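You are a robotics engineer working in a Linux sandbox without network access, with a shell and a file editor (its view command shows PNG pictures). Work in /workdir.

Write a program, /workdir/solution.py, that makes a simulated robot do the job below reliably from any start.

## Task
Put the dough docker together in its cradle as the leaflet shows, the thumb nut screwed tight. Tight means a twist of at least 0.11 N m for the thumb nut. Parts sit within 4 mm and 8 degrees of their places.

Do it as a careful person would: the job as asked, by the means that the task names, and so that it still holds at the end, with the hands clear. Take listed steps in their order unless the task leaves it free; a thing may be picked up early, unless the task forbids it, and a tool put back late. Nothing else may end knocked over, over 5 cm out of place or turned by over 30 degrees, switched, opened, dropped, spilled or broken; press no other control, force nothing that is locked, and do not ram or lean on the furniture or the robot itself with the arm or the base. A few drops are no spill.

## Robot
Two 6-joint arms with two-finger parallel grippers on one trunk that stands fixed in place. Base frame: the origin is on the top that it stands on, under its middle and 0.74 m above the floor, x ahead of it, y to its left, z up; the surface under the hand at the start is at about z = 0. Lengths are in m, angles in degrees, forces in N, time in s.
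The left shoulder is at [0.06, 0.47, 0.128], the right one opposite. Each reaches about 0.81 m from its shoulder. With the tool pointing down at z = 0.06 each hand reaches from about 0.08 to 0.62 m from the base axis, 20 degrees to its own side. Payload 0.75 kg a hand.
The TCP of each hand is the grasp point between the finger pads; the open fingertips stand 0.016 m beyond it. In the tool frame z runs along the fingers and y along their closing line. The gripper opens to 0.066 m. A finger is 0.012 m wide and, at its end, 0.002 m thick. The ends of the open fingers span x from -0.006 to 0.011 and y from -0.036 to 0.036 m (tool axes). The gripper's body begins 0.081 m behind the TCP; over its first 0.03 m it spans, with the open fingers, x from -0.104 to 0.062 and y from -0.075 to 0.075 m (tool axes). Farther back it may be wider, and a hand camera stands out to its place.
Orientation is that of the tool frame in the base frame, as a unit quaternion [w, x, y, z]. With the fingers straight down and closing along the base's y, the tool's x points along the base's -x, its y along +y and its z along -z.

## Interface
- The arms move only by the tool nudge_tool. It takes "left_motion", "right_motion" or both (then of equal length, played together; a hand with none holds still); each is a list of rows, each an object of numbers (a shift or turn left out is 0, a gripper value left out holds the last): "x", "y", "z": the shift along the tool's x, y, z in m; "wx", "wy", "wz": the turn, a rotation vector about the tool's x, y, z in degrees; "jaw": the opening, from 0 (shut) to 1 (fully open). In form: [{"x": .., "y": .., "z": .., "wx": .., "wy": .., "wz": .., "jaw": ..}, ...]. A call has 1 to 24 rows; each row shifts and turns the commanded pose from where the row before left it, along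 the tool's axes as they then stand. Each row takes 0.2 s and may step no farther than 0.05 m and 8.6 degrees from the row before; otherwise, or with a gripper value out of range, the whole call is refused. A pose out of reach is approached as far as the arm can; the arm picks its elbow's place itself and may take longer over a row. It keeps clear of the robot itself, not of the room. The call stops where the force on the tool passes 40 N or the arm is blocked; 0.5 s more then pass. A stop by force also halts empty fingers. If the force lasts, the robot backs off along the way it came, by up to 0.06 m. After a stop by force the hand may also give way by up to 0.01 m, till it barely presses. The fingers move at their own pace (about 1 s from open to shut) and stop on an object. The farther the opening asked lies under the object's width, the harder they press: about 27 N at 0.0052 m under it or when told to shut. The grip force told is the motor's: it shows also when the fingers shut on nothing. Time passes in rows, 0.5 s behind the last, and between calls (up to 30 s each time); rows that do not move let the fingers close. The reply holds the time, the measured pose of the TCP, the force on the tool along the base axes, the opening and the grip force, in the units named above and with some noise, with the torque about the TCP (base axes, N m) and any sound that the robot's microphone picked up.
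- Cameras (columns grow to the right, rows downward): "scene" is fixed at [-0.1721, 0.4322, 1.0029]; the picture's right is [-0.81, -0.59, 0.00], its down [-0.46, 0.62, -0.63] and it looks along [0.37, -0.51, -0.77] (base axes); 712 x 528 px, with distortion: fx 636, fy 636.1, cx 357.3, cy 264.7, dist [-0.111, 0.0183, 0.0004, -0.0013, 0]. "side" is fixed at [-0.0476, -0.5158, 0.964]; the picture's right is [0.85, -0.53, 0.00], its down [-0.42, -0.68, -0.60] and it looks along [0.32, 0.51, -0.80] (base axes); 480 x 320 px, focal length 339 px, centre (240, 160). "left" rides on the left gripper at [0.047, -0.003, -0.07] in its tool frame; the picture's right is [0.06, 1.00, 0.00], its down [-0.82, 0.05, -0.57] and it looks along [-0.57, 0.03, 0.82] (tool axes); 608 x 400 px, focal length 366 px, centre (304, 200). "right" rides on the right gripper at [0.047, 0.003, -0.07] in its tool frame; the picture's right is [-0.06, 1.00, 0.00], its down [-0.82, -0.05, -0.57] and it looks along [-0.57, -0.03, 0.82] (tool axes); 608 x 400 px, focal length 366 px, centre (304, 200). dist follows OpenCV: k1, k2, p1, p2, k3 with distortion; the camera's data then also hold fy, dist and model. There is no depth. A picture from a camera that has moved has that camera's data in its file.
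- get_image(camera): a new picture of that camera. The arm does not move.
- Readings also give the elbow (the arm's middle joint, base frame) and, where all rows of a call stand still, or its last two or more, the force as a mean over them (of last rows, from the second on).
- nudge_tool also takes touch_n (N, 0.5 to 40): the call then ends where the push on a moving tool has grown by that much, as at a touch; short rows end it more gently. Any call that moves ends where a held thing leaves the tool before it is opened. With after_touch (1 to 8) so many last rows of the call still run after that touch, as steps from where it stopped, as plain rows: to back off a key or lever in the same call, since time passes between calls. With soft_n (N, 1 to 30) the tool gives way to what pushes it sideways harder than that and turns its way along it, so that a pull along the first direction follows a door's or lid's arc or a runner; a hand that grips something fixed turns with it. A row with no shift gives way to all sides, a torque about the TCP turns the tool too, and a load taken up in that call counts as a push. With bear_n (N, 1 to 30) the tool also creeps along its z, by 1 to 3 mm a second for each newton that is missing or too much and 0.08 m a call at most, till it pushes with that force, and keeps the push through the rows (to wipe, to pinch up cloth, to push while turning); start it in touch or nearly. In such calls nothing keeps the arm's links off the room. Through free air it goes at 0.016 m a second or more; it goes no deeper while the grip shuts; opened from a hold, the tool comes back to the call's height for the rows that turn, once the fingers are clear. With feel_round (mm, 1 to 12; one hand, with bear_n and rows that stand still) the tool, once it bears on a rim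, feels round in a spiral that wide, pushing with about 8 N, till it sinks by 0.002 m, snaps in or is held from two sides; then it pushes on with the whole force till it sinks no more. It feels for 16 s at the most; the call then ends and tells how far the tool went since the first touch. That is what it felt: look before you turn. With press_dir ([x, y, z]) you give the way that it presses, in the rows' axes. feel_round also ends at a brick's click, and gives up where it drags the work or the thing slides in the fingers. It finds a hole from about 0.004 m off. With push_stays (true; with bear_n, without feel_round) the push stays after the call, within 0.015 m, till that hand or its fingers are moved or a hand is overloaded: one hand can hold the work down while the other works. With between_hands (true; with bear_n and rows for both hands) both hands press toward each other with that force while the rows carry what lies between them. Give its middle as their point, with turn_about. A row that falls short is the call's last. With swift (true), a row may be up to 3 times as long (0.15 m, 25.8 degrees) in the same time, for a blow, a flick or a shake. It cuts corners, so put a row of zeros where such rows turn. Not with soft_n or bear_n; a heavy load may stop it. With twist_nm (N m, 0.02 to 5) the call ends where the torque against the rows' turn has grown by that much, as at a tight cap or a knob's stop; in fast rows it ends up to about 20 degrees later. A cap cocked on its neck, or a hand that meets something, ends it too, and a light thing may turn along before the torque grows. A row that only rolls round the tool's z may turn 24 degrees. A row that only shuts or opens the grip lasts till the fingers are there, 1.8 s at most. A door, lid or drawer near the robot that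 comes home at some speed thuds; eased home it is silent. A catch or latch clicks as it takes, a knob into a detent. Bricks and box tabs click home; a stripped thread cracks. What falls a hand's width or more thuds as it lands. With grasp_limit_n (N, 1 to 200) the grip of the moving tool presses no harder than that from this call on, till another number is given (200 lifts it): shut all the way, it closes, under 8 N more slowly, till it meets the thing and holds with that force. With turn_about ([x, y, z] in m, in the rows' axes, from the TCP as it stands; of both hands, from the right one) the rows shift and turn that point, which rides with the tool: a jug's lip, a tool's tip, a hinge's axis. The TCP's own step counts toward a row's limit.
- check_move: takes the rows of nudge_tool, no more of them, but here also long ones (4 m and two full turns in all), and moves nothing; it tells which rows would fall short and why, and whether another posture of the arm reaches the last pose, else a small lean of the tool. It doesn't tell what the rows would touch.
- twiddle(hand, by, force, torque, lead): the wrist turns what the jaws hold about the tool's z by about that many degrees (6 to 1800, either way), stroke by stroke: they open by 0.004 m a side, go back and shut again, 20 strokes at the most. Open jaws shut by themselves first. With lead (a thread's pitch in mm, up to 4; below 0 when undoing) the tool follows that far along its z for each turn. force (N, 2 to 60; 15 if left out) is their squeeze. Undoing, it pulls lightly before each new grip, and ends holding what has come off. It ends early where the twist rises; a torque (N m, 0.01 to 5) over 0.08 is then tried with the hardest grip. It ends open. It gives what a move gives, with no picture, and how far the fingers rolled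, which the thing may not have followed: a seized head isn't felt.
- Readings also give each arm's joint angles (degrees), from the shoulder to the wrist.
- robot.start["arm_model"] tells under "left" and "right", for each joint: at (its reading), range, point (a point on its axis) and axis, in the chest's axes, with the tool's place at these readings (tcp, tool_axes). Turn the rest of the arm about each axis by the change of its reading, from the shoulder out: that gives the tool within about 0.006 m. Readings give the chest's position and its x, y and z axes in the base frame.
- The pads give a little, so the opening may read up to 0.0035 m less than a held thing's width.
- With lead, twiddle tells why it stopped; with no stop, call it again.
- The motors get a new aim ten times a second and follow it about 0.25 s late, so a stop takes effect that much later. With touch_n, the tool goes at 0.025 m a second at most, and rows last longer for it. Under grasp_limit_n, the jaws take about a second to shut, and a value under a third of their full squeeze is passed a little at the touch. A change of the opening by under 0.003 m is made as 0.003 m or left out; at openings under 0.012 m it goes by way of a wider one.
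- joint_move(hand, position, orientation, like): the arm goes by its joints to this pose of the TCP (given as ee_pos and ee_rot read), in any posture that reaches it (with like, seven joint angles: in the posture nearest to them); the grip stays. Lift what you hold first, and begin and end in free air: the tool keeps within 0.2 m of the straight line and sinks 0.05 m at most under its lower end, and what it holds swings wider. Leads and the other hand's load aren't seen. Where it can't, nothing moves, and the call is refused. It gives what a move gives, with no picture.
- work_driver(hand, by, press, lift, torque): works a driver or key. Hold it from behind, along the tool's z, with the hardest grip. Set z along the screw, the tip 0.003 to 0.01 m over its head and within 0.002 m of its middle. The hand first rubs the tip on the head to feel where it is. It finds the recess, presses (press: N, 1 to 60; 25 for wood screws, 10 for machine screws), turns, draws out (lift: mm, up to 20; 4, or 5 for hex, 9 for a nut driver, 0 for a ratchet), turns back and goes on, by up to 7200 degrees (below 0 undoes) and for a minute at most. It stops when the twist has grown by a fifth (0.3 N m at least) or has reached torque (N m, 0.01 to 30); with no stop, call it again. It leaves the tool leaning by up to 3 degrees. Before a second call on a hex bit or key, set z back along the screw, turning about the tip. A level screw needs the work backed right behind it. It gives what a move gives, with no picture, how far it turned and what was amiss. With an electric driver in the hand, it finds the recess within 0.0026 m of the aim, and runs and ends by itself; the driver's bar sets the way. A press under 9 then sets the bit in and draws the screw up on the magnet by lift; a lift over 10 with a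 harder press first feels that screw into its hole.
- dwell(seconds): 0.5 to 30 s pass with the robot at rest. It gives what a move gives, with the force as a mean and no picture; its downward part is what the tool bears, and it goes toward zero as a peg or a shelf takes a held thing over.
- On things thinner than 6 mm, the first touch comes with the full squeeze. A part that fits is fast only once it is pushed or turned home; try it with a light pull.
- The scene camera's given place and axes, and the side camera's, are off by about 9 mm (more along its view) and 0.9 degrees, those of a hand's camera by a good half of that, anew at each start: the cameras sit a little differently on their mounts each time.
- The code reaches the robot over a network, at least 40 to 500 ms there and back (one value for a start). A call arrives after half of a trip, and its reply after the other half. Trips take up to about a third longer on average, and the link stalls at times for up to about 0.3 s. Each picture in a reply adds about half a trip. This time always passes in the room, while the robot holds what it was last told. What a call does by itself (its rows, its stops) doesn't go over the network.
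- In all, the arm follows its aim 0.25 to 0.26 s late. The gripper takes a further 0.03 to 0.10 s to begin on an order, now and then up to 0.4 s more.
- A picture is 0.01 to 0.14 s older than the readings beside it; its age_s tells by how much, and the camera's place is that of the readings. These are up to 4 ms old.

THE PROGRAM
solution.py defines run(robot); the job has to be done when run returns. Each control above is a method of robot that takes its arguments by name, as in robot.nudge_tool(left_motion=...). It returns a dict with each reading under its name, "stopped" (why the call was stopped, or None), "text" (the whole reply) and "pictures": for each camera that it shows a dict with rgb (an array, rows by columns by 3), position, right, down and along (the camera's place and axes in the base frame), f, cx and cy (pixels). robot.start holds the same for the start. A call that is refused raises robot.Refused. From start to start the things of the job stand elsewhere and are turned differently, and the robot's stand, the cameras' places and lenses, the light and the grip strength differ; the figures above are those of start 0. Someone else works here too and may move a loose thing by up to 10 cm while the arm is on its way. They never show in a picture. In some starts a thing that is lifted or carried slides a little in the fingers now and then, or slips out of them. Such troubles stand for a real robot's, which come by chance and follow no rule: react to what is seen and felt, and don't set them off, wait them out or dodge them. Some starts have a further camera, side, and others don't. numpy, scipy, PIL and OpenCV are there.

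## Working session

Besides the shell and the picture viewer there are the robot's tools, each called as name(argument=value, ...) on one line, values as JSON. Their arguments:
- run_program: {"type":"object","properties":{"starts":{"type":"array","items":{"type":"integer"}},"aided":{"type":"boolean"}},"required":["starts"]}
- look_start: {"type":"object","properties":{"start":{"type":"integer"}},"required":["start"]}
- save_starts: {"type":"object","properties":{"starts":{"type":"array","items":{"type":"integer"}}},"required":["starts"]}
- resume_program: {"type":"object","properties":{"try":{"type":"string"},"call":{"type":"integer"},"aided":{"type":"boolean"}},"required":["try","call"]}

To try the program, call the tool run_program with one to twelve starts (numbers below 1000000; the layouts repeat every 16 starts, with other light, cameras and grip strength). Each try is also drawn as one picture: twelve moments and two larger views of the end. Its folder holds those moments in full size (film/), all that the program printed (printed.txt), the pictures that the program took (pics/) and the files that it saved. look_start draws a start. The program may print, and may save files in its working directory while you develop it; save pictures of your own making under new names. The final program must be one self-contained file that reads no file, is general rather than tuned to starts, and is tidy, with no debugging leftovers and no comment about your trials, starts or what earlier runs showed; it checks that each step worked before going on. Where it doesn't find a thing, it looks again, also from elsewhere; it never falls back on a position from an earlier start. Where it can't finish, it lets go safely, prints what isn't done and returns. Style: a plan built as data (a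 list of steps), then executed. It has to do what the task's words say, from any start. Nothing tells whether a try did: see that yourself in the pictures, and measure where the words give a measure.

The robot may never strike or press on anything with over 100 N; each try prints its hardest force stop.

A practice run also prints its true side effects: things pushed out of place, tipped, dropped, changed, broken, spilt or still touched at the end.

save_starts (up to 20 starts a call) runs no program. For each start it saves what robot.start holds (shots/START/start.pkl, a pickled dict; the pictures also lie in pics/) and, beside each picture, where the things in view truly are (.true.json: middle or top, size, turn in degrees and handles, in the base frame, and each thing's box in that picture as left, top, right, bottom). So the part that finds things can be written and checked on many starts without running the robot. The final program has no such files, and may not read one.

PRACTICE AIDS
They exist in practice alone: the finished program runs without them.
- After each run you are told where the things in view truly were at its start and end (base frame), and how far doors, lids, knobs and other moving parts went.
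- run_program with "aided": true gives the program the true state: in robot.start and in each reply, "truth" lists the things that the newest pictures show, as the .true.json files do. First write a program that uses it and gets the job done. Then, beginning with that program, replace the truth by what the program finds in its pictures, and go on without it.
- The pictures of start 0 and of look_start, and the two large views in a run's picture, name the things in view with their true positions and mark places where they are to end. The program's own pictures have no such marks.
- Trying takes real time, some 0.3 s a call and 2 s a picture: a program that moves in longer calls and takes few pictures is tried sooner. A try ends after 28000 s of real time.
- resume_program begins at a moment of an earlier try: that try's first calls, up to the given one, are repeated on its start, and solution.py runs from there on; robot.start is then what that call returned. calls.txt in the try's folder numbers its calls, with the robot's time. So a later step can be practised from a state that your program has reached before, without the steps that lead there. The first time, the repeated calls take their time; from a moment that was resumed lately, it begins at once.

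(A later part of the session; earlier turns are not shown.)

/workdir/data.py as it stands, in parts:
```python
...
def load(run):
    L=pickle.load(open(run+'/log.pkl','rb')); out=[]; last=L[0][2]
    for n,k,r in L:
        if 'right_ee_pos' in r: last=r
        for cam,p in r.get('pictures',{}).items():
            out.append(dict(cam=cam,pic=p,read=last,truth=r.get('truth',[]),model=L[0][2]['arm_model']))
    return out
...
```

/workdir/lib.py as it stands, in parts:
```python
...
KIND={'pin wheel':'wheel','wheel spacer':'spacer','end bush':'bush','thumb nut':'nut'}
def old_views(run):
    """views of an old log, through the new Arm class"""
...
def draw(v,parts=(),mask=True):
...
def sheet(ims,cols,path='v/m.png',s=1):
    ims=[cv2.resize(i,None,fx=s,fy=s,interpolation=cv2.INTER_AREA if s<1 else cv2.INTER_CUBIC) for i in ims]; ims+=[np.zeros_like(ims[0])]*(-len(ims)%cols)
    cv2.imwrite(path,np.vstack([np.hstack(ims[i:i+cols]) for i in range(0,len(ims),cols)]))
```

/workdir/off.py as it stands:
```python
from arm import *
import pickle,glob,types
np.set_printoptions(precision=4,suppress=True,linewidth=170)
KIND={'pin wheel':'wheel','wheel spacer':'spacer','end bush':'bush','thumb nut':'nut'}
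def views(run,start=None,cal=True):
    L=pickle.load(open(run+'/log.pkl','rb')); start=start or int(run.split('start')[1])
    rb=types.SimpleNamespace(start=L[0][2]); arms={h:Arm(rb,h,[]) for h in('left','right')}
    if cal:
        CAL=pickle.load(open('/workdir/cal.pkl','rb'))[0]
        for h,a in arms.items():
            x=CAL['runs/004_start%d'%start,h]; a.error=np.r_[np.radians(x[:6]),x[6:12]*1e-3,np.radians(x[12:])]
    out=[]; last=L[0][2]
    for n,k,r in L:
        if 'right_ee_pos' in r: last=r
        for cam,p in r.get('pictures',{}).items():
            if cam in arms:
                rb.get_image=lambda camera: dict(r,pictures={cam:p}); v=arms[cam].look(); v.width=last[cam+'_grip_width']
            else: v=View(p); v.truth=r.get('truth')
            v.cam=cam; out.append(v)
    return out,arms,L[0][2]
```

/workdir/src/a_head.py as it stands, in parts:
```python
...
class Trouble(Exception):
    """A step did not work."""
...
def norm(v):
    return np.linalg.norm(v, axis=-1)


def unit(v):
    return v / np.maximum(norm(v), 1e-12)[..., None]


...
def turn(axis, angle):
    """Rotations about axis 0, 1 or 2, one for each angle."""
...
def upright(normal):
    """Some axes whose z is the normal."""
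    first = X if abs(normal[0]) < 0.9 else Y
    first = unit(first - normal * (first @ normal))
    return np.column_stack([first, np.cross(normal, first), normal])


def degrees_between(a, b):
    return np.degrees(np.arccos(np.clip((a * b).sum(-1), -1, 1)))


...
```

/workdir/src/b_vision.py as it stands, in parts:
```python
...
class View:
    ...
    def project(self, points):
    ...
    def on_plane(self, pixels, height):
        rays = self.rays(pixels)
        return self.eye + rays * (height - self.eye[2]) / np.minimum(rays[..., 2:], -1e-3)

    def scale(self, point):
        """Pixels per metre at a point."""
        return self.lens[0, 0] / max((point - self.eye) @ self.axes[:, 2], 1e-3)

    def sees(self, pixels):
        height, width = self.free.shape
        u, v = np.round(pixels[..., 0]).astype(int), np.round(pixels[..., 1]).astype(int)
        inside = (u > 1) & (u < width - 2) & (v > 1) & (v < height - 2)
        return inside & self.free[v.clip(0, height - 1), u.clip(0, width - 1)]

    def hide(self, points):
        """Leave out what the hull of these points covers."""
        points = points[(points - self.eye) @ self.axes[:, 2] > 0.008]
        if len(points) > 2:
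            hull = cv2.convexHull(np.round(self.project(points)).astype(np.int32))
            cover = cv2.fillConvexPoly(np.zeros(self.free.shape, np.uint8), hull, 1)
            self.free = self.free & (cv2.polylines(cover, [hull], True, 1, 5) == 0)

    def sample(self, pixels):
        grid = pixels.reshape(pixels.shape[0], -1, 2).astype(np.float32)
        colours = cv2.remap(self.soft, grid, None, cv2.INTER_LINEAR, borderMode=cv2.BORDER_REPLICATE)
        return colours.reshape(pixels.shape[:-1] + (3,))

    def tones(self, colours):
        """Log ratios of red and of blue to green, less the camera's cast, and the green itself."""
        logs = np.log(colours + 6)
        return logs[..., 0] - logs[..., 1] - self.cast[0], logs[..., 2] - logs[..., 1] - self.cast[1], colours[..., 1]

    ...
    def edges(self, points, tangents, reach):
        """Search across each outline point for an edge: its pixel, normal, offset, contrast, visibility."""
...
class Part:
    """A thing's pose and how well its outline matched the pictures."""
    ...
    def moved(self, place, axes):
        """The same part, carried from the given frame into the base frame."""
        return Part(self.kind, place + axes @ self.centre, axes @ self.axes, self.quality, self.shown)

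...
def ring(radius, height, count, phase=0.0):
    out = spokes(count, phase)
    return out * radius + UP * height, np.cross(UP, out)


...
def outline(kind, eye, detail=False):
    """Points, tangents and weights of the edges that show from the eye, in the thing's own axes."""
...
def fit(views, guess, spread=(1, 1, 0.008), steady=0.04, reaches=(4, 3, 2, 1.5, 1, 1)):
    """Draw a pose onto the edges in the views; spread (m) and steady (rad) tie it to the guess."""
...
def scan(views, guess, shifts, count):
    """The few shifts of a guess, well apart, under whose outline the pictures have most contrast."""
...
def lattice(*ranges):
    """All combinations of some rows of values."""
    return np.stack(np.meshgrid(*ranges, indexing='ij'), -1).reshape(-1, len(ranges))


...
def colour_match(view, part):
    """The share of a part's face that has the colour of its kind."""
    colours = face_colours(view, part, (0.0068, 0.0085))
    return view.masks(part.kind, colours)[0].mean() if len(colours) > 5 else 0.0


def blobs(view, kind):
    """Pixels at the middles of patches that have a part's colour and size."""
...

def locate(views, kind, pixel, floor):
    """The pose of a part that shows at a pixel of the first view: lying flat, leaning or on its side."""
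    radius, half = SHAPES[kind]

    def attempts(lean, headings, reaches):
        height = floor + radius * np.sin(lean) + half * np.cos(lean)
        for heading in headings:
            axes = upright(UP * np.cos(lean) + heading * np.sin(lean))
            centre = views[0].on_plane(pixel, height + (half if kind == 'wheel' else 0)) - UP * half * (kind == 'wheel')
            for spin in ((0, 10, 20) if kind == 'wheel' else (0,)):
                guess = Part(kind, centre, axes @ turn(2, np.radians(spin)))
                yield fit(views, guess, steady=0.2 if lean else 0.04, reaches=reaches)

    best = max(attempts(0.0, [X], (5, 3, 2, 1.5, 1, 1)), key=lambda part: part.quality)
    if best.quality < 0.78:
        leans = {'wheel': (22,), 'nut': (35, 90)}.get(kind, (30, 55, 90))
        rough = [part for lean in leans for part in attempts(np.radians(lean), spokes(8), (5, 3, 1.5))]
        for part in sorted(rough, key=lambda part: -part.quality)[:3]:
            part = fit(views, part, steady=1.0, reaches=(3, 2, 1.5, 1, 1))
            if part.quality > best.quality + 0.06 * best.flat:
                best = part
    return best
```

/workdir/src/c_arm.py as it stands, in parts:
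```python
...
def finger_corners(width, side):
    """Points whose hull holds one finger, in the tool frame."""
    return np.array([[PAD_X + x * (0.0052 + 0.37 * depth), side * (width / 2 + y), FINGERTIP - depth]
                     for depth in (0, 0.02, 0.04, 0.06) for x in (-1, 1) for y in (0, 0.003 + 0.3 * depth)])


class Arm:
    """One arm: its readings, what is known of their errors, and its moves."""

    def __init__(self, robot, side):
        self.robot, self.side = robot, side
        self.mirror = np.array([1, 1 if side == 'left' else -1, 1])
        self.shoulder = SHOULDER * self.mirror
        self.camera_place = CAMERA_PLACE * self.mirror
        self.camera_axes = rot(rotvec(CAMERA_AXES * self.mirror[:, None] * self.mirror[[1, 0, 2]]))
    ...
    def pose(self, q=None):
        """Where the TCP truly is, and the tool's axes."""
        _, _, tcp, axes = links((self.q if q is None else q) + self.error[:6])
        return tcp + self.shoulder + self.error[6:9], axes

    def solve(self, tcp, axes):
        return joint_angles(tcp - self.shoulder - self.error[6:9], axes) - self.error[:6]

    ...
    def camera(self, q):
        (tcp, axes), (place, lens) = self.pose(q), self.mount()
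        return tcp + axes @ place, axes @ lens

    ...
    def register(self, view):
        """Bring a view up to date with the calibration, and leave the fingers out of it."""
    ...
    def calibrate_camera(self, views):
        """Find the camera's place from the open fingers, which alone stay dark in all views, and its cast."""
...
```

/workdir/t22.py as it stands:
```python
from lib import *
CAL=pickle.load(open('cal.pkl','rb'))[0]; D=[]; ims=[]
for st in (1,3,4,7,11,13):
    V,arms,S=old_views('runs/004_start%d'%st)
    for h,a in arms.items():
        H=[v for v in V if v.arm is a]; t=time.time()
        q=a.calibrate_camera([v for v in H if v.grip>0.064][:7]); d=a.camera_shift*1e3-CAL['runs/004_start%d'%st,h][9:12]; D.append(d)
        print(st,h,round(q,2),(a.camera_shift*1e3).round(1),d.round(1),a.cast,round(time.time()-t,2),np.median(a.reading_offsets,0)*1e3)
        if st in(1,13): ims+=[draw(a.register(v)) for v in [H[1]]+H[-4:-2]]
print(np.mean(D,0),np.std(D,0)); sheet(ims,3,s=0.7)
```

View /workdir/v/m.png

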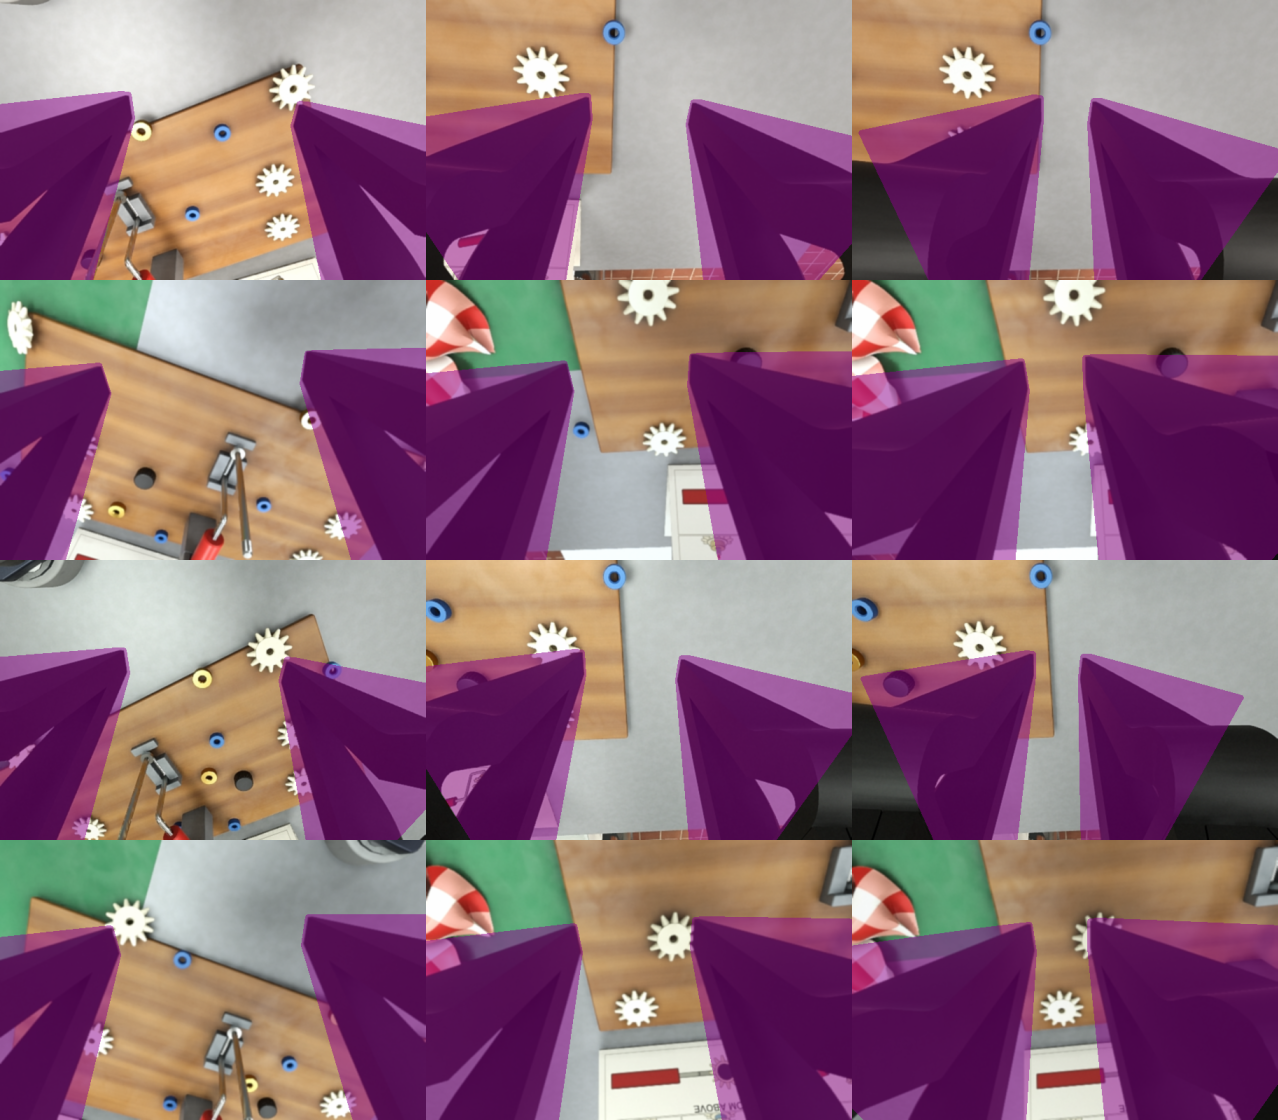

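```bash
cd /workdir && python3 - <<'E'
s=open('src/c_arm.py').read()
a=s.index('    return np.array([[PAD_X + x'); b=s.index('class Arm')
s=s[:a]+'''    points = [(0, 0.07, 0.065)]
    for depth in (0, 0.02, 0.04, 0.06):
        half = 0.005 + 0.366 * depth
        points += [(half, 0, depth), (-half, 0.09 * depth, depth), (0.004, 0.003 + 0.25 * depth, depth)]
    return np.array([[PAD_X + x, side * (width / 2 + y), FINGERTIP - depth] for x, y, depth in points])


'''+s[b:]
open('src/c_arm.py','w').write(s)
E
python3 t22.py >/dev/null
```

```text
(no output)
```

View /workdir/v/m.png

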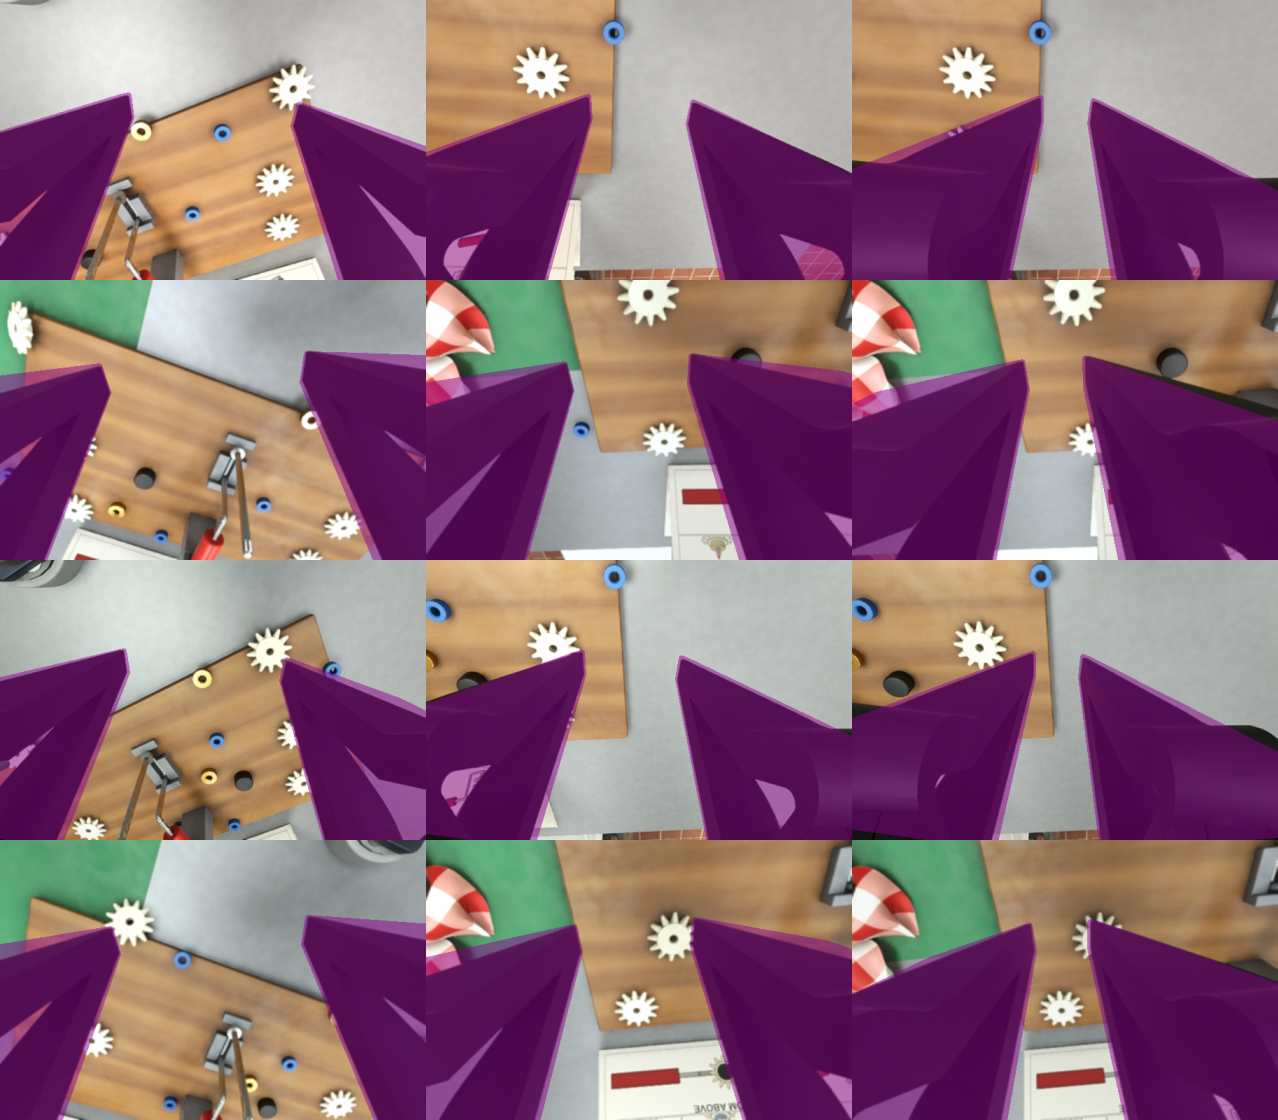

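```bash
cd /workdir && cat > src/d_scene.py <<'E'
# ---------------------------------------------------------------- the scene

@dataclass(eq=False)
class Solid:
    """A box (three half sizes) or a cylinder (radius and half height)."""
    centre: np.ndarray
    axes: np.ndarray
    half: tuple

    def gap(self, points):
        local = abs((points - self.centre) @ self.axes)
        if len(self.half) == 2:
            local = np.stack([norm(local[..., :2]), local[..., 2]], -1)
        beyond = local - self.half
        return norm(np.maximum(beyond, 0)) + np.minimum(beyond.max(-1), 0)

    def corners(self):
        if len(self.half) == 2:
            local = np.vstack([ring(self.half[0], end * self.half[1], 12)[0] for end in (-1, 1)])
        else:
            local = lattice(*[(-1, 1)] * 3) * self.half
        return self.centre + local @ self.axes.T


def rod(start, end, radius):
    return Solid((start + end) / 2, upright(unit(end - start)), (radius, norm(end - start) / 2))


@dataclass(eq=False)
class Mark:
    """A thing at rest and the sightings of it: arm, joint angles and its place in the camera's frame."""
    part: Part
    sightings: list = field(default_factory=list)
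    clearest: float = 0.0
    doubts: int = 0
    anchor: np.ndarray = None

    def add(self, view, part):
        self.sightings.append((view.arm, view.q, (part.centre - view.eye) @ view.axes))
        clarity = view.scale(part.centre) * (part.quality * part.shown) ** 3
        if clarity > self.clearest:
            self.clearest, self.part = clarity, Part(part.kind, self.part.centre, part.axes, part.quality, part.shown)
        self.doubts = 0


class Scene:
    """The work, the loose parts and, from the sightings of both, the arms' calibration."""

    def __init__(self, arms):
        self.arms = arms
        self.marks, self.loose, self.stack = [], [], []
        self.board = self.foot = self.tip = None

    # Geometry

    def floor(self, points, margin=0.005):
        if self.board is None:
            return np.full(np.shape(points)[:-1], BOARD_TOP)
        local = (points - self.board.centre) @ self.board.axes
        return BOARD_TOP * (abs(local[..., :2]) < BOARD_HALF + margin).all(-1)

    def on_axle(self, height):
        return self.foot + (self.tip - self.foot) * height / TIP_HEIGHT

    @property
    def stack_top(self):
        return COLLAR_TOP + sum(2 * SHAPES[kind][1] for kind in self.stack)

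    def frame(self):
        """The docker as it stands, with its cradle."""
        axes, heights = self.board.axes, COLLAR_TOP + np.cumsum([0] + [2 * SHAPES[kind][1] for kind in self.stack])

        def at(along, height):
            return self.foot + axes @ [along, 0, height]

        return [Solid(at(0.0225, 0.024), axes, (0.041, 0.019, 0.010)), Solid(at(0.148, 0.06), axes, (0.015, 0.0215, 0.047)),
                rod(at(0.047, 0.02), at(0.047, 0.1), 0.005), rod(at(0.047, HANDLE_HEIGHT), at(0.08, HANDLE_HEIGHT), 0.005),
                rod(at(0.08, HANDLE_HEIGHT), at(0.2, HANDLE_HEIGHT), 0.014), rod(self.on_axle(0.02), self.tip, AXLE_RADIUS)
                ] + [rod(self.on_axle(low), self.on_axle(high), SHAPES[kind][0])
                     for kind, low, high in zip(self.stack, heights, heights[1:])]

    def obstacles(self, ignore=None):
        """All that stands over the table and the board."""
        foot, lean = self.foot + self.board.axes[:, 0] * LEAFLET_FOOT, self.board.axes @ turn(1, np.radians(30))
        return self.frame() + [Solid(foot + lean @ [0.05, 0, 0.15], lean, (0.05, 0.45, 0.2)), rod(0 * UP, 0.5 * UP, 0.05)] + [
            Solid(mark.part.centre, mark.part.axes, SHAPES[mark.part.kind]) for mark in self.loose if mark is not ignore]

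    def ground(self):
        return [Solid(self.board.centre - UP * BOARD_TOP, self.board.axes, (*(BOARD_HALF + 0.001), BOARD_TOP)),
                Solid(-UP, np.eye(3), (2, 2, 1))]

    def may_hold_parts(self, point):
        reachable = any(norm(point - arm.shoulder) < 0.72 for arm in self.arms) and norm(point[:2]) > 0.07 and point[0] > -0.05
        return reachable and (self.foot is None or (point - self.foot) @ self.board.axes[:, 0] < LEAFLET_FOOT)

    # Calibration

    def expected(self, mark):
        """What is known of a mark's place apart from its sightings: a point and its spread."""
        part, spread = mark.part, np.array([1.0, 1.0, 0.0005])
        if part.kind == 'tip':
            height = TIP_HEIGHT
        elif part.flat and self.board is not None:
            height = self.floor(part.centre) + SHAPES[part.kind][1]
        else:
            height, spread[2] = 0.017, 0.008
        if mark.anchor is None:
            return np.r_[part.centre[:2], height], spread
        return np.r_[mark.anchor[:2], height], np.minimum(spread, [0.001, 0.001, 1])

    def adjust(self, rounds=2):
        """Find the arms' errors and the marks' places that agree best with all sightings."""
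        owner = np.repeat(np.arange(len(self.marks)), [len(mark.sightings) for mark in self.marks])
        if not len(owner):
            return
        seers, q, local = map(np.array, zip(*[sighting for mark in self.marks for sighting in mark.sightings]))
        expected, spread = map(np.array, zip(*map(self.expected, self.marks)))
        whiten = np.array([upright(unit(ray)).T / (np.array([[0.002], [0.002], [0.03]]) * norm(ray) + 0.0002) for ray in local])
        trust, faith = np.ones(len(owner)), np.ones(len(self.marks))

        def misfit(errors):
            eyes, axes = np.zeros((len(q), 3)), np.zeros((len(q), 3, 3))
            for arm, error in zip(self.arms, errors.reshape(len(self.arms), -1)):
                arm.error = error * ERROR_SPREAD
                eyes[seers == arm], axes[seers == arm] = arm.camera(q[seers == arm])
            points = (eyes + (axes @ local[..., None])[..., 0])[..., None]
            roots, firm = whiten @ axes.swapaxes(1, 2) * trust[:, None, None], faith[:, None] / spread
            weights = roots.swapaxes(1, 2) @ roots
            left, right = np.eye(3) * firm[:, None] ** 2, (expected * firm ** 2)[..., None]
            np.add.at(left, owner, weights)
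            np.add.at(right, owner, weights @ points)
            places = np.linalg.solve(left, right)
            return (roots @ (places[owner] - points))[..., 0], (places[..., 0] - expected) * firm, places[..., 0]

        def residuals(errors):
            return np.concatenate([*(block.ravel() for block in misfit(errors)[:2]), errors])

        errors = np.concatenate([arm.error / ERROR_SPREAD for arm in self.arms])
        for _ in range(rounds):
            for _ in range(3):
                sighted, known, _ = misfit(errors)
                trust, faith = [1 / np.hypot(1, norm(off) / weight / 2.5) for off, weight in ((sighted, trust), (known, faith))]
            base = residuals(errors)
            slopes = np.column_stack([residuals(errors + step) - base for step in np.eye(len(errors)) * 1e-3]) * 1e3
            errors = errors - np.linalg.lstsq(slopes, base, rcond=None)[0]
        for mark, place in zip(self.marks, misfit(errors)[2]):
            mark.part.centre = place

    def sketch(self, views):
        """Calibrate afresh on the parts, matching each view to the others by their common shift."""
        self.marks = []
        for view in views:
            found = [part for part in self.detect(view.arm.register(view), leaning=False) if part.quality > 0.75]
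            pairs = [(part, mark, mark.part.centre - part.centre) for part in found for mark in self.marks
                     if mark.part.kind == part.kind and norm(mark.part.centre - part.centre) < 0.06]
            offsets = np.array([np.zeros(3)] + [pair[2] for pair in pairs])[:, :2]
            support = np.exp(-(norm(offsets[:, None] - offsets[1:]) / 0.015) ** 2).sum(1) - (norm(offsets) / 0.04) ** 2
            for part in found:
                near = [mark for seen, mark, offset in pairs if seen is part and norm(offset[:2] - offsets[support.argmax()]) < 0.018]
                self.enter(view, part, near[0] if near else None)
            self.adjust(3)

    def enter(self, view, part, mark=None):
        if mark is None:
            mark = Mark(copy.copy(part))
            self.marks.append(mark)
        mark.add(view, part)
        return mark

    # Finding things

    def detect(self, view, known=(), leaning=True):
        """The parts in a view: those that are expected there, and what else has their colour and outline."""
        found = []

        def consider(part):
            if part.quality > 0.62 and part.shown > 0.55 and colour_match(view, part) > 0.6 and self.may_hold_parts(part.centre):
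                found.append(part)

        for part in known:
            consider(fit([view], part, (1, 1, 0.003)))
        for kind in SHAPES:
            for pixel in blobs(view, kind):
                place = view.on_plane(pixel, 0.018)
                taken = any(part.quality > 0.75 and norm(view.project(part.centre) - pixel) < SHAPES[part.kind][0] * view.scale(place)
                            for part in found)
                if self.may_hold_parts(place) and not taken:
                    consider(locate([view], kind, pixel, float(self.floor(place)), leaning))
        found.sort(key=lambda part: -part.quality)
        return [part for i, part in enumerate(found) if not any(overlap(part, other) for other in found[:i])]

    def observe(self, view):
        """Take in the parts that a view shows, and forget those that it should show but does not."""
        view = copy.copy(view.arm.register(view))
        for solid in self.frame():
            view.hide(solid.corners())
        if view.arm.held:
            held = view.arm.held.moved(*view.arm.pose(view.q))
            view.hide(Solid(held.centre, held.axes, np.add(SHAPES[held.kind], 0.003)).corners())
        shown = {mark: view.sees(view.project(Solid(mark.part.centre, mark.part.axes, SHAPES[mark.part.kind]).corners())).mean()
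                 for mark in self.loose}
        seen = {}
        for part in self.detect(view, [mark.part for mark in self.loose if shown[mark] > 0.5]):
            sight = unit(part.centre - view.eye)
            same = [mark for mark in self.loose if mark.part.kind == part.kind and overlap(mark.part, part)
                    and norm(np.cross(mark.part.centre - part.centre, sight)) < 0.004]
            mark = self.enter(view, part, same[0] if same else None)
            seen[mark] = part
        for mark in set(shown) - set(seen):
            mark.doubts += 2 * any(overlap(mark.part, part) for part in seen.values()) + (shown[mark] > 0.95)
        self.loose = [mark for mark in dict.fromkeys([*self.loose, *seen]) if mark.doubts < 2]
        return seen

    def find_board(self, views):
        """Find the red handle by the views' vote, and from there the board's edges."""
        cell = 0.002
        places = lattice(np.arange(0.1, 0.7, cell), np.arange(-0.45, 0.45, cell), [HANDLE_HEIGHT]).reshape(300, -1, 3)
        votes = looks = 0
        for view in views:
            pixels = view.project(places)
            red = view.tones(view.sample(pixels))[0] > 0.6
            votes, looks = votes + (red & view.sees(pixels)), looks + view.sees(pixels)
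        labels, count = ndimage.label(ndimage.binary_closing((votes > 0.6 * looks) & (votes > 1), iterations=2))
        boards = []
        for points in (places[labels == index] for index in range(1, count + 1)):
            if 0.001 < len(points) * cell ** 2 < 0.007:
                middle = points.mean(0)
                along = np.linalg.svd(points - middle, full_matrices=False)[2][0]
                along = along * np.sign(along @ middle)
                for back in (-0.012, 0, 0.012):
                    centre = (middle + along * (BOARD_MIDDLE - HANDLE_MIDDLE + back)) * [1, 1, 0] + UP * BOARD_TOP
                    guess = Part('board', centre, turn(2, np.arctan2(along[1], along[0])))
                    boards.append(fit(views, guess, (1, 1, 1e-4), 1e-4, (12, 8, 5, 3, 2, 2)))
        board = max(boards, key=lambda part: part.quality, default=None)
        if board is None or board.quality < 0.4:
            raise Trouble('the docker and its board were not found')
        self.board = board
        self.foot = (board.centre - board.axes[:, 0] * BOARD_MIDDLE) * [1, 1, 0]
        self.tip = self.foot + UP * TIP_HEIGHT

    def find_tip(self, views):
        """Measure the axle's tip, which moves as the frame rocks in its cradle."""
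        guess = Part('tip', self.tip, upright(unit(self.tip - self.foot)))
        shifts = lattice(*[np.arange(-0.014, 0.0141, 0.0005)] * 2, (-0.002, 0, 0.002))
        tip = max((fit(views, start, (1, 1, 0.001), 0.01, (2, 1.5, 1, 1)) for start in scan(views, guess, shifts, 6)),
                  key=lambda part: part.quality)
        if tip.quality < 0.55:
            raise Trouble("the axle's tip was not found")
        self.tip = tip.centre
        return tip


def overlap(one, other):
    return norm(one.centre - other.centre) < 0.5 * (SHAPES[one.kind][0] + SHAPES[other.kind][0])
E
python3 - <<'E'
s=open('/workdir/src/c_arm.py').read()
open('/workdir/src/c_arm.py','w').write(s)
s=open('/workdir/src/b_vision.py').read()
s=s.replace("def locate(views, kind, pixel, floor):","def locate(views, kind, pixel, floor, leaning=True):").replace("    if best.quality < 0.78:","    if leaning and best.quality < 0.78:")
open('/workdir/src/b_vision.py','w').write(s)
E
cat > t23.py <<'E'
from lib import *
CAL=pickle.load(open('cal.pkl','rb'))[0]
def work(st):
    V,arms,S=old_views('runs/004_start%d'%st); out=[]; t=time.time()
    W=[]
    for h in('right','left'):
        H=[v for v in V if v.arm is arms[h] and v.grip>0.064 and v.arm.pose(v.q)[0][2]>0.2][:7]; arms[h].calibrate_camera(H); W+=H
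    sc=Scene(list(arms.values())); sc.sketch(W); n1=len(sc.marks); t1=time.time()-t
    for v in W: v.arm.register(v)
    sc.find_board(W); b0=sc.board.centre; q0=sc.board.quality
    sc.marks=[]
    for v in W: sc.observe(v)
    sc.adjust(4)
    for v in W: v.arm.register(v)
    sc.find_board(W)
    T=[x for x in S['truth'] if x['name'] in KIND]; fr=np.array([x for x in S['truth'] if x['name']=='docker frame'][0]['centre']); foot=fr*[1,1,0]-[0.0955,0,0]
    out.append('start %d views %d sketch %d marks %.1fs; total %.1fs; board q %.2f %.2f foot err %s yaw %.2f loose %d/%d'%(st,len(W),n1,t1,time.time()-t,q0,sc.board.quality,((sc.foot-foot)*1e3).round(1),np.degrees(sc.board.axes[1,0]),len(sc.loose),len(sc.marks)))
    for h,a in arms.items(): out.append('  %s %s'%(h,(np.degrees(a.error[:6])-CAL['runs/004_start%d'%st,h][:6]).round(2)))
    hit=set()
    for m in sc.loose:
        p=m.part; c=(p.centre-sc.foot)@sc.board.axes+foot; j=int(np.argmin([norm(c-x['centre']) for x in T])); e=(c-T[j]['centre'])*1e3
        if norm(e)<15: hit.add(j)
        tl=degrees_between(abs(p.normal),UP); tt=min(T[j]['tilt'],180-T[j]['tilt'])
        if norm(e)>1.8 or KIND[T[j]['name']]!=p.kind or abs(tl-tt)>5: out.append('   %s n=%d q=%.2f err %s tilt %.0f/%d %s'%(p.kind,len(m.sightings),p.quality,e.round(1),tl,tt,c))
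    for j,x in enumerate(T):
        if j not in hit: out.append('   MISSED %s %s %s'%(x['name'],x['centre'],x['tilt']))
    return '\n'.join(out)
if __name__=='__main__':
    from multiprocessing import Pool
    for o in Pool(2).imap(work,(1,3,4,7,11,13)): print(o)
E
export OMP_NUM_THREADS=1 OPENBLAS_NUM_THREADS=1; sed -i 's/return tcp + axes @ place, axes @ lens/return tcp + axes @ place, axes @ lens/' src/c_arm.py; python3 t23.py
```

```text
multiprocessing.pool.RemoteTraceback: 
"""
Traceback (most recent call last):
  File "/workdir/t23.py", line 10, in work
    sc.find_board(W); b0=sc.board.centre; q0=sc.board.quality
    ~~~~~~~~~~~~~^^^
  File "/workdir/src/d_scene.py", line 236, in find_board
    raise Trouble('the docker and its board were not found')
lib.Trouble: the docker and its board were not found
"""

The above exception was the direct cause of the following exception:

Traceback (most recent call last):
  File "/workdir/t23.py", line 30, in <module>
    for o in Pool(2).imap(work,(1,3,4,7,11,13)): print(o)
             ~~~~~~~~~~~~^^^^^^^^^^^^^^^^^^^^^^
lib.Trouble: the docker and its board were not found
```

```bash
cd /workdir && cat > t24.py <<'E'
from lib import *
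st=1
V,arms,S=old_views('runs/004_start%d'%st); W=[]
for h in('right','left'):
    H=[v for v in V if v.arm is arms[h] and v.grip>0.064 and v.arm.pose(v.q)[0][2]>0.2][:7]; arms[h].calibrate_camera(H); W+=H
sc=Scene(list(arms.values())); sc.sketch(W)
for m in sc.marks: print(m.part.kind,m.part.centre,len(m.sightings))
for v in W: v.arm.register(v)
cell=.002
places = lattice(np.arange(0.1, 0.7, cell), np.arange(-0.45, 0.45, cell), [HANDLE_HEIGHT]).reshape(300, -1, 3); votes=looks=0
for view in W:
    pixels = view.project(places); red = view.tones(view.sample(pixels))[0] > 0.6
    votes, looks = votes + (red & view.sees(pixels)), looks + view.sees(pixels)
im=np.dstack([looks*18,votes*25,255*votes/np.maximum(looks,1)]).clip(0,255).astype(np.uint8)
fr=np.array([x for x in S['truth'] if x['name']=='docker frame'][0]['centre']); b=Part('board',fr*[1,1,0]+[-0.026,0,0.014],np.eye(3)); b=fit(W,b,(1,1,1e-4),1e-4,(12,8,5,3,2,2)); print(b,fr)
sheet([draw(v,[m.part for m in sc.marks]+[b]) for v in W]+[cv2.resize(im,(608,400))],4,s=0.6)
E
python3 t24.py
```

```text
wheel [ 0.3554 -0.2419  0.0191] 5
nut [ 0.3763 -0.1402  0.0216] 5
wheel [ 0.4776 -0.2271  0.0198] 5
bush [ 0.4541 -0.1655  0.0182] 6
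spacer [ 0.4835 -0.0862  0.0178] 4
bush [0.2105 0.0286 0.0178] 4
spacer [0.3591 0.0362 0.0176] 8
wheel [0.3522 0.167  0.0178] 9
spacer [0.2517 0.1213 0.0179] 7
spacer [ 0.4622 -0.3345  0.0068] 4
wheel [0.4448 0.156  0.0177] 6
wheel [0.229  0.2201 0.0183] 4
spacer [0.3058 0.2407 0.0172] 5
Part(kind='board', centre=array([ 0.354 , -0.0392,  0.0134]), axes=array([[ 0.9999, -0.0111,  0.    ],
       [ 0.0111,  0.9999,  0.    ],
       [-0.    , -0.    ,  1.    ]]), quality=np.float64(0.3555006260249649), shown=np.float64(0.36755952380952384)) [ 0.381 -0.04   0.095]
```

View /workdir/v/m.png

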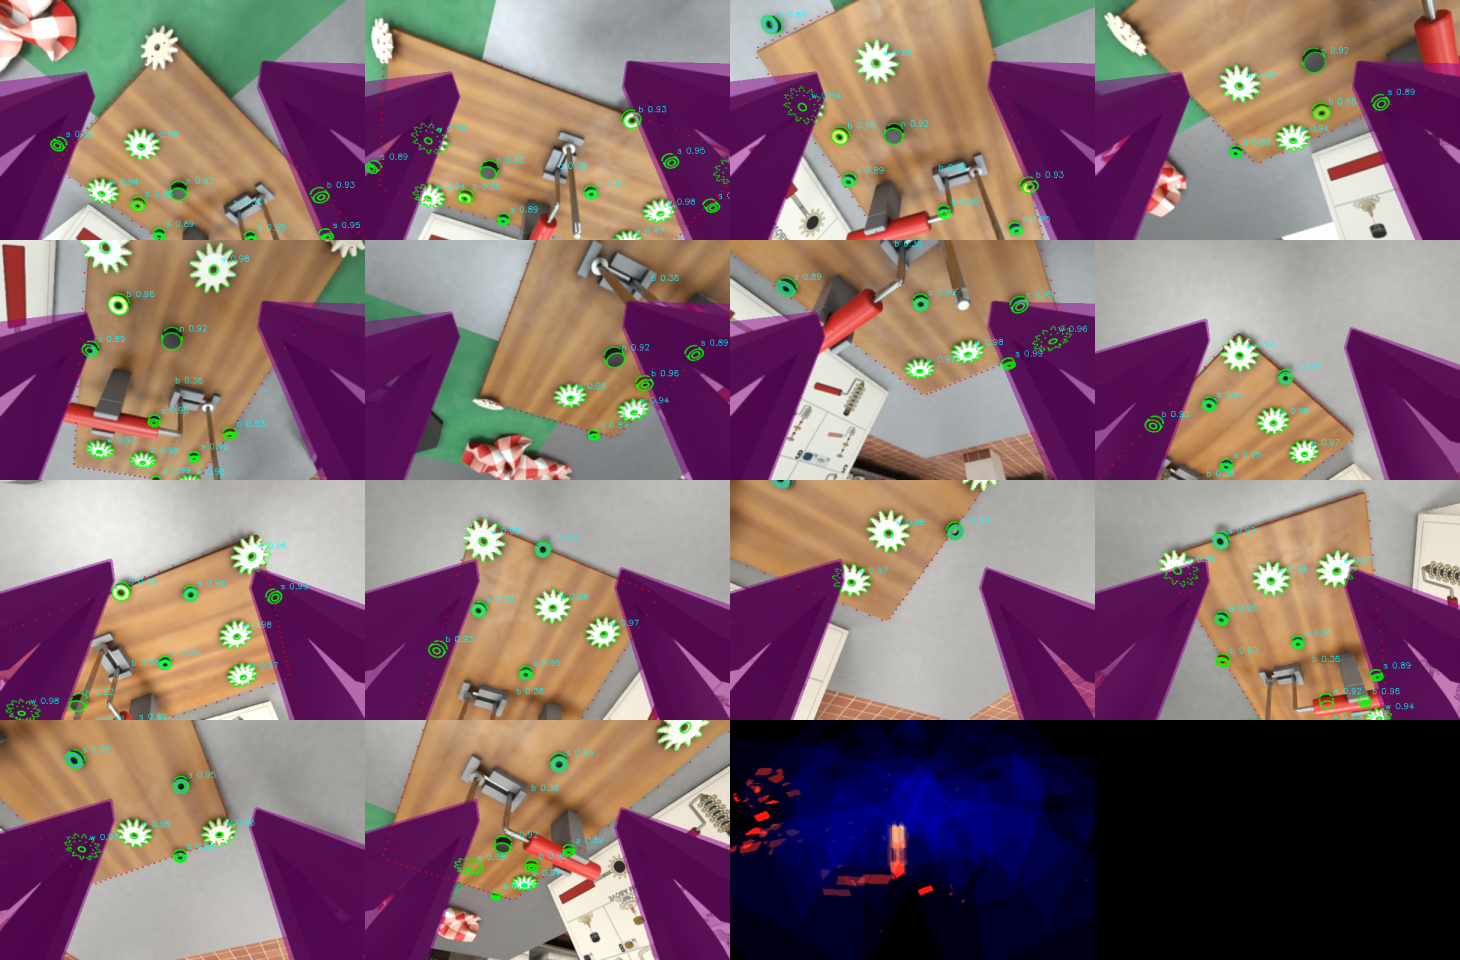

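```bash
cd /workdir && sed -i 's/board.quality < 0.4:/board.quality < 0.6 * min(board.shown, 0.6):/' src/d_scene.py && export OMP_NUM_THREADS=1 OPENBLAS_NUM_THREADS=1 && python3 t23.py
```

```text
start 1 views 14 sketch 13 marks 2.9s; total 9.7s; board q 0.35 0.42 foot err [-1.   0.9  0. ] yaw 0.60 loose 18/23
  left [ 0.42  0.1  -0.04  0.04  0.    0.02]
  right [ 0.39  0.15  0.09  0.01 -0.15 -0.09]
   wheel n=3 q=0.94 err [-0.5  2.  -1.1] tilt 35/35 [ 0.2295 -0.322   0.0169]
   bush n=1 q=0.81 err [  71.5 -140.3   -2.3] tilt 56/35 [ 0.3015 -0.4643  0.0157]
   bush n=1 q=0.64 err [ -72.3 -118.7   10.3] tilt 84/0 [ 0.3907 -0.4587  0.0153]
   bush n=1 q=0.81 err [  32.5 -212.5   15.2] tilt 34/0 [ 0.4955 -0.5525  0.0202]
   bush n=1 q=0.75 err [ -61.7 -153.2   10.1] tilt 24/0 [ 0.4013 -0.4932  0.0151]
start 3 views 14 sketch 15 marks 3.0s; total 9.9s; board q 0.47 0.47 foot err [-8.9 -2.4  0. ] yaw 0.02 loose 19/24
  left [-0.06  0.36  0.02  0.   -0.08  0.08]
  right [-0.06 -0.11  0.21  0.04 -0.11 -0.04]
   wheel n=4 q=0.98 err [0.1 2.  0.1] tilt 0/0 [ 0.2031 -0.325   0.0191]
   spacer n=8 q=0.97 err [ 0.3  2.1 -0.1] tilt 2/0 [ 0.2813 -0.0779  0.0189]
   wheel n=4 q=0.98 err [0.2 1.8 0.1] tilt 0/0 [ 0.3892 -0.2662  0.0191]
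   spacer n=5 q=0.98 err [ 0.2  2.2 -0. ] tilt 1/0 [ 0.2662 -0.2118  0.019 ]
   bush n=5 q=0.98 err [ 0.2  1.8 -0.2] tilt 3/0 [ 0.3742 -0.1822  0.0188]
   bush n=4 q=0.99 err [ 0.2  2.3 -0.1] tilt 0/0 [ 0.1412 -0.1497  0.0049]
   spacer n=1 q=0.76 err [-0.5  0.4  8. ] tilt 87/90 [ 0.1525 -0.0706  0.018 ]
   bush n=1 q=0.66 err [  46.6 -254.3   -6. ] tilt 27/0 [ 0.3466 -0.5783  0.013 ]
   nut n=1 q=0.65 err [-78.1 -80.7   2. ] tilt 35/0 [ 0.3709 -0.4197  0.021 ]
   nut n=1 q=0.90 err [-12.7 590.6  -0.5] tilt 24/0 [0.1823 0.6926 0.0185]
   nut n=1 q=0.89 err [-15.9 526.3   6.1] tilt 26/0 [0.1791 0.6283 0.0251]
   nut n=1 q=0.84 err [140.2 480.   -6.3] tilt 30/0 [0.4452 0.545  0.0127]
   spacer n=1 q=0.94 err [-0.9  4.5  0. ] tilt 2/0 [ 0.4481 -0.3345  0.019 ]
   bush n=1 q=0.72 err [ 4.9 -0.9  0.1] tilt 28/0 [ 0.3049 -0.3249  0.0191]multiprocessing.pool.RemoteTraceback: 
"""
Traceback (most recent call last):
  File "/workdir/t23.py", line 10, in work
    sc.find_board(W); b0=sc.board.centre; q0=sc.board.quality
    ~~~~~~~~~~~~~^^^
  File "/workdir/src/d_scene.py", line 236, in find_board
    raise Trouble('the docker and its board were not found')
lib.Trouble: the docker and its board were not found
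"""

The above exception was the direct cause of the following exception:

Traceback (most recent call last):
  File "/workdir/t23.py", line 30, in <module>
    for o in Pool(2).imap(work,(1,3,4,7,11,13)): print(o)
             ~~~~~~~~~~~~^^^^^^^^^^^^^^^^^^^^^^
lib.Trouble: the docker and its board were not found
```

```bash
cd /workdir && cat > t24.py <<'E'
from lib import *
ims=[]
for st in (4,7,11,13):
    V,arms,S=old_views('runs/004_start%d'%st); W=[]
    for h in('right','left'):
        H=[v for v in V if v.arm is arms[h] and v.grip>0.064 and v.arm.pose(v.q)[0][2]>0.2][:7]; arms[h].calibrate_camera(H); W+=H
    sc=Scene(list(arms.values())); sc.sketch(W); print(st,[(m.part.kind[0],len(m.sightings)) for m in sc.marks])
    for v in W: v.arm.register(v)
    cell=.002
    places = lattice(np.arange(0.1, 0.7, cell), np.arange(-0.45, 0.45, cell), [HANDLE_HEIGHT]).reshape(300, -1, 3); votes=looks=0
    for view in W:
        pixels = view.project(places); red = view.tones(view.sample(pixels))[0] > 0.6
        votes, looks = votes + (red & view.sees(pixels)), looks + view.sees(pixels)
    im=np.dstack([looks*18,votes*25,255*votes/np.maximum(looks,1)]).clip(0,255).astype(np.uint8)
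    fr=np.array([x for x in S['truth'] if x['name']=='docker frame'][0]['centre']); b=Part('board',fr*[1,1,0]+[-0.026,0,0.014],np.eye(3)); b=fit(W,b,(1,1,1e-4),1e-4,(12,8,5,3,2,2)); print(b.centre,b.quality,b.shown,fr)
    ims+=[draw(v,[m.part for m in sc.marks]+[b]) for v in (W[4],W[6],W[13])]+[cv2.resize(im,(608,400))]
sheet(ims,4,s=0.6)
E
python3 t24.py
```

```text
4 [('w', 6), ('s', 4), ('b', 3), ('n', 7), ('s', 6), ('w', 5), ('s', 10), ('s', 3), ('b', 6), ('w', 8), ('w', 4), ('w', 5)]
[ 0.3518 -0.0413  0.0135] 0.38712128979999844 0.36235119047619047 [ 0.381 -0.04   0.095]
7 [('w', 8), ('s', 10), ('s', 9), ('s', 8), ('s', 8), ('b', 10), ('w', 5), ('b', 6), ('s', 4), ('n', 6), ('w', 8), ('w', 6)]
[ 0.3625 -0.0406  0.0134] 0.43847598927619197 0.39955357142857145 [ 0.381 -0.04   0.095]
11 [('w', 4), ('w', 9), ('s', 5), ('w', 6), ('b', 4), ('n', 8), ('s', 9), ('s', 8), ('s', 6), ('s', 6), ('b', 1), ('w', 6), ('w', 5), ('w', 3), ('b', 1)]
[0.3554 0.0107 0.0134] 0.42208119027456675 0.39285714285714285 [0.381 0.01  0.095]
13 [('s', 8), ('w', 6), ('s', 5), ('s', 7), ('n', 8), ('w', 8), ('b', 7), ('b', 11), ('w', 5), ('w', 3), ('w', 4), ('s', 6), ('s', 4)]
[ 0.3533 -0.0381  0.0135] 0.38745550141006574 0.38467261904761907 [ 0.381 -0.04   0.095]
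```

View /workdir/v/m.png

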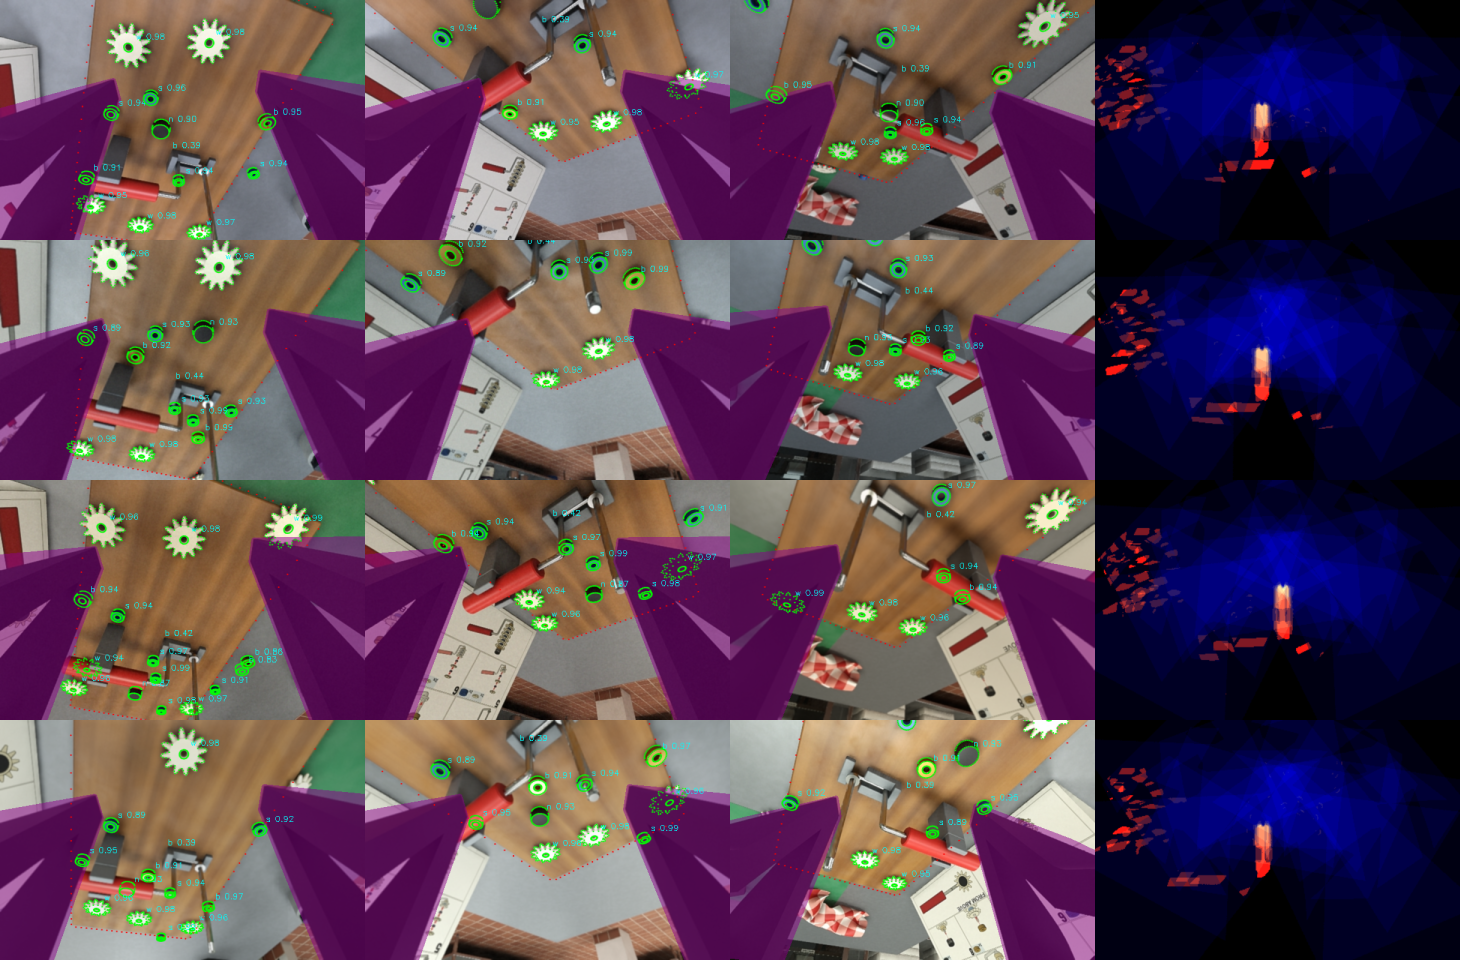

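```bash
cd /workdir && cat > t25.py <<'E'
from lib import *
import off
ims=[]
for st in (1,3,4,7,11,13):
    O,_,S=off.views('runs/004_start%d'%st); O=[o for o in O if o.cam in('left','right') and hasattr(o,'q')]
    V,arms,S=old_views('runs/004_start%d'%st); O=O[-len(V):]
    for h in arms: arms[h].calibrate_camera([v for v in V if v.arm is arms[h] and v.grip>0.064][:7])
    for v,o in zip(V,O): v.arm.register(v); v.eye,v.axes=o.eye,o.axes
    fr=np.array([x for x in S['truth'] if x['name']=='docker frame'][0]['centre']); c=fr*[1,1,0]+[-0.026,0,0]
    res=[]
    for out, along in ((X, Y), (-X, Y), (Y, X), (-Y, X)):
        mid=out[:2]*BOARD_HALF; half=along[:2]*(BOARD_HALF-0.01); far=[];near=[]
        for v in V:
            facing=((v.eye-c)[:2]-mid)@out[:2]>0
            P=c+np.linspace([*(mid-half),0.014*(not facing)],[*(mid+half),0.014*(not facing)],40); d=np.arange(-0.012,0.012,0.0002)
            px=v.project(P[:,None]+out*d[:,None]); r,b,g=v.tones(v.sample(px)); w=r-b; ok=v.sees(px).all(1)&(w[:,:10].mean(1)>0.45)&(w[:,-10:].mean(1)<0.2)
            for row in w[ok]: (near if facing else far).append(d[np.argmax(row<(row[:10].mean()+row[-10:].mean())/2)])
        res.append('%5.1f(%d) %5.1f(%d)'%(np.median(far)*1e3 if far else 0,len(far),np.median(near)*1e3 if near else 0,len(near)))
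    print(st,' | '.join(res))
E
python3 t25.py
```

```text
1  -2.0(344)   0.0(0) |  -0.9(94)  -0.8(88) |  -2.6(181)  -0.8(233) |  -0.8(223)  -0.6(26)
3  -1.8(286)   0.0(0) |  -1.2(148)  -0.8(26) |  -2.2(153)  -1.6(220) |  -1.2(201)   0.0(0)
4  -2.2(296)   0.0(0) |  -1.0(141)  -1.4(95) |  -2.2(207)  -0.8(198) |  -0.8(241)  -2.6(71)
7  -2.6(293)   0.0(0) |  -0.8(128)  -1.8(154) |  -2.2(190)  -0.6(182) |  -0.8(209)  -2.6(81)
11  -2.4(255)   0.0(0) |  -1.4(139)  -1.0(198) |  -1.2(254)  -1.0(40) |  -1.0(259)  -1.6(62)
13  -2.2(296)   0.0(0) |  -0.8(195)  -1.9(120) |  -2.4(193)  -0.2(226) |  -1.0(219)   0.4(13)
```

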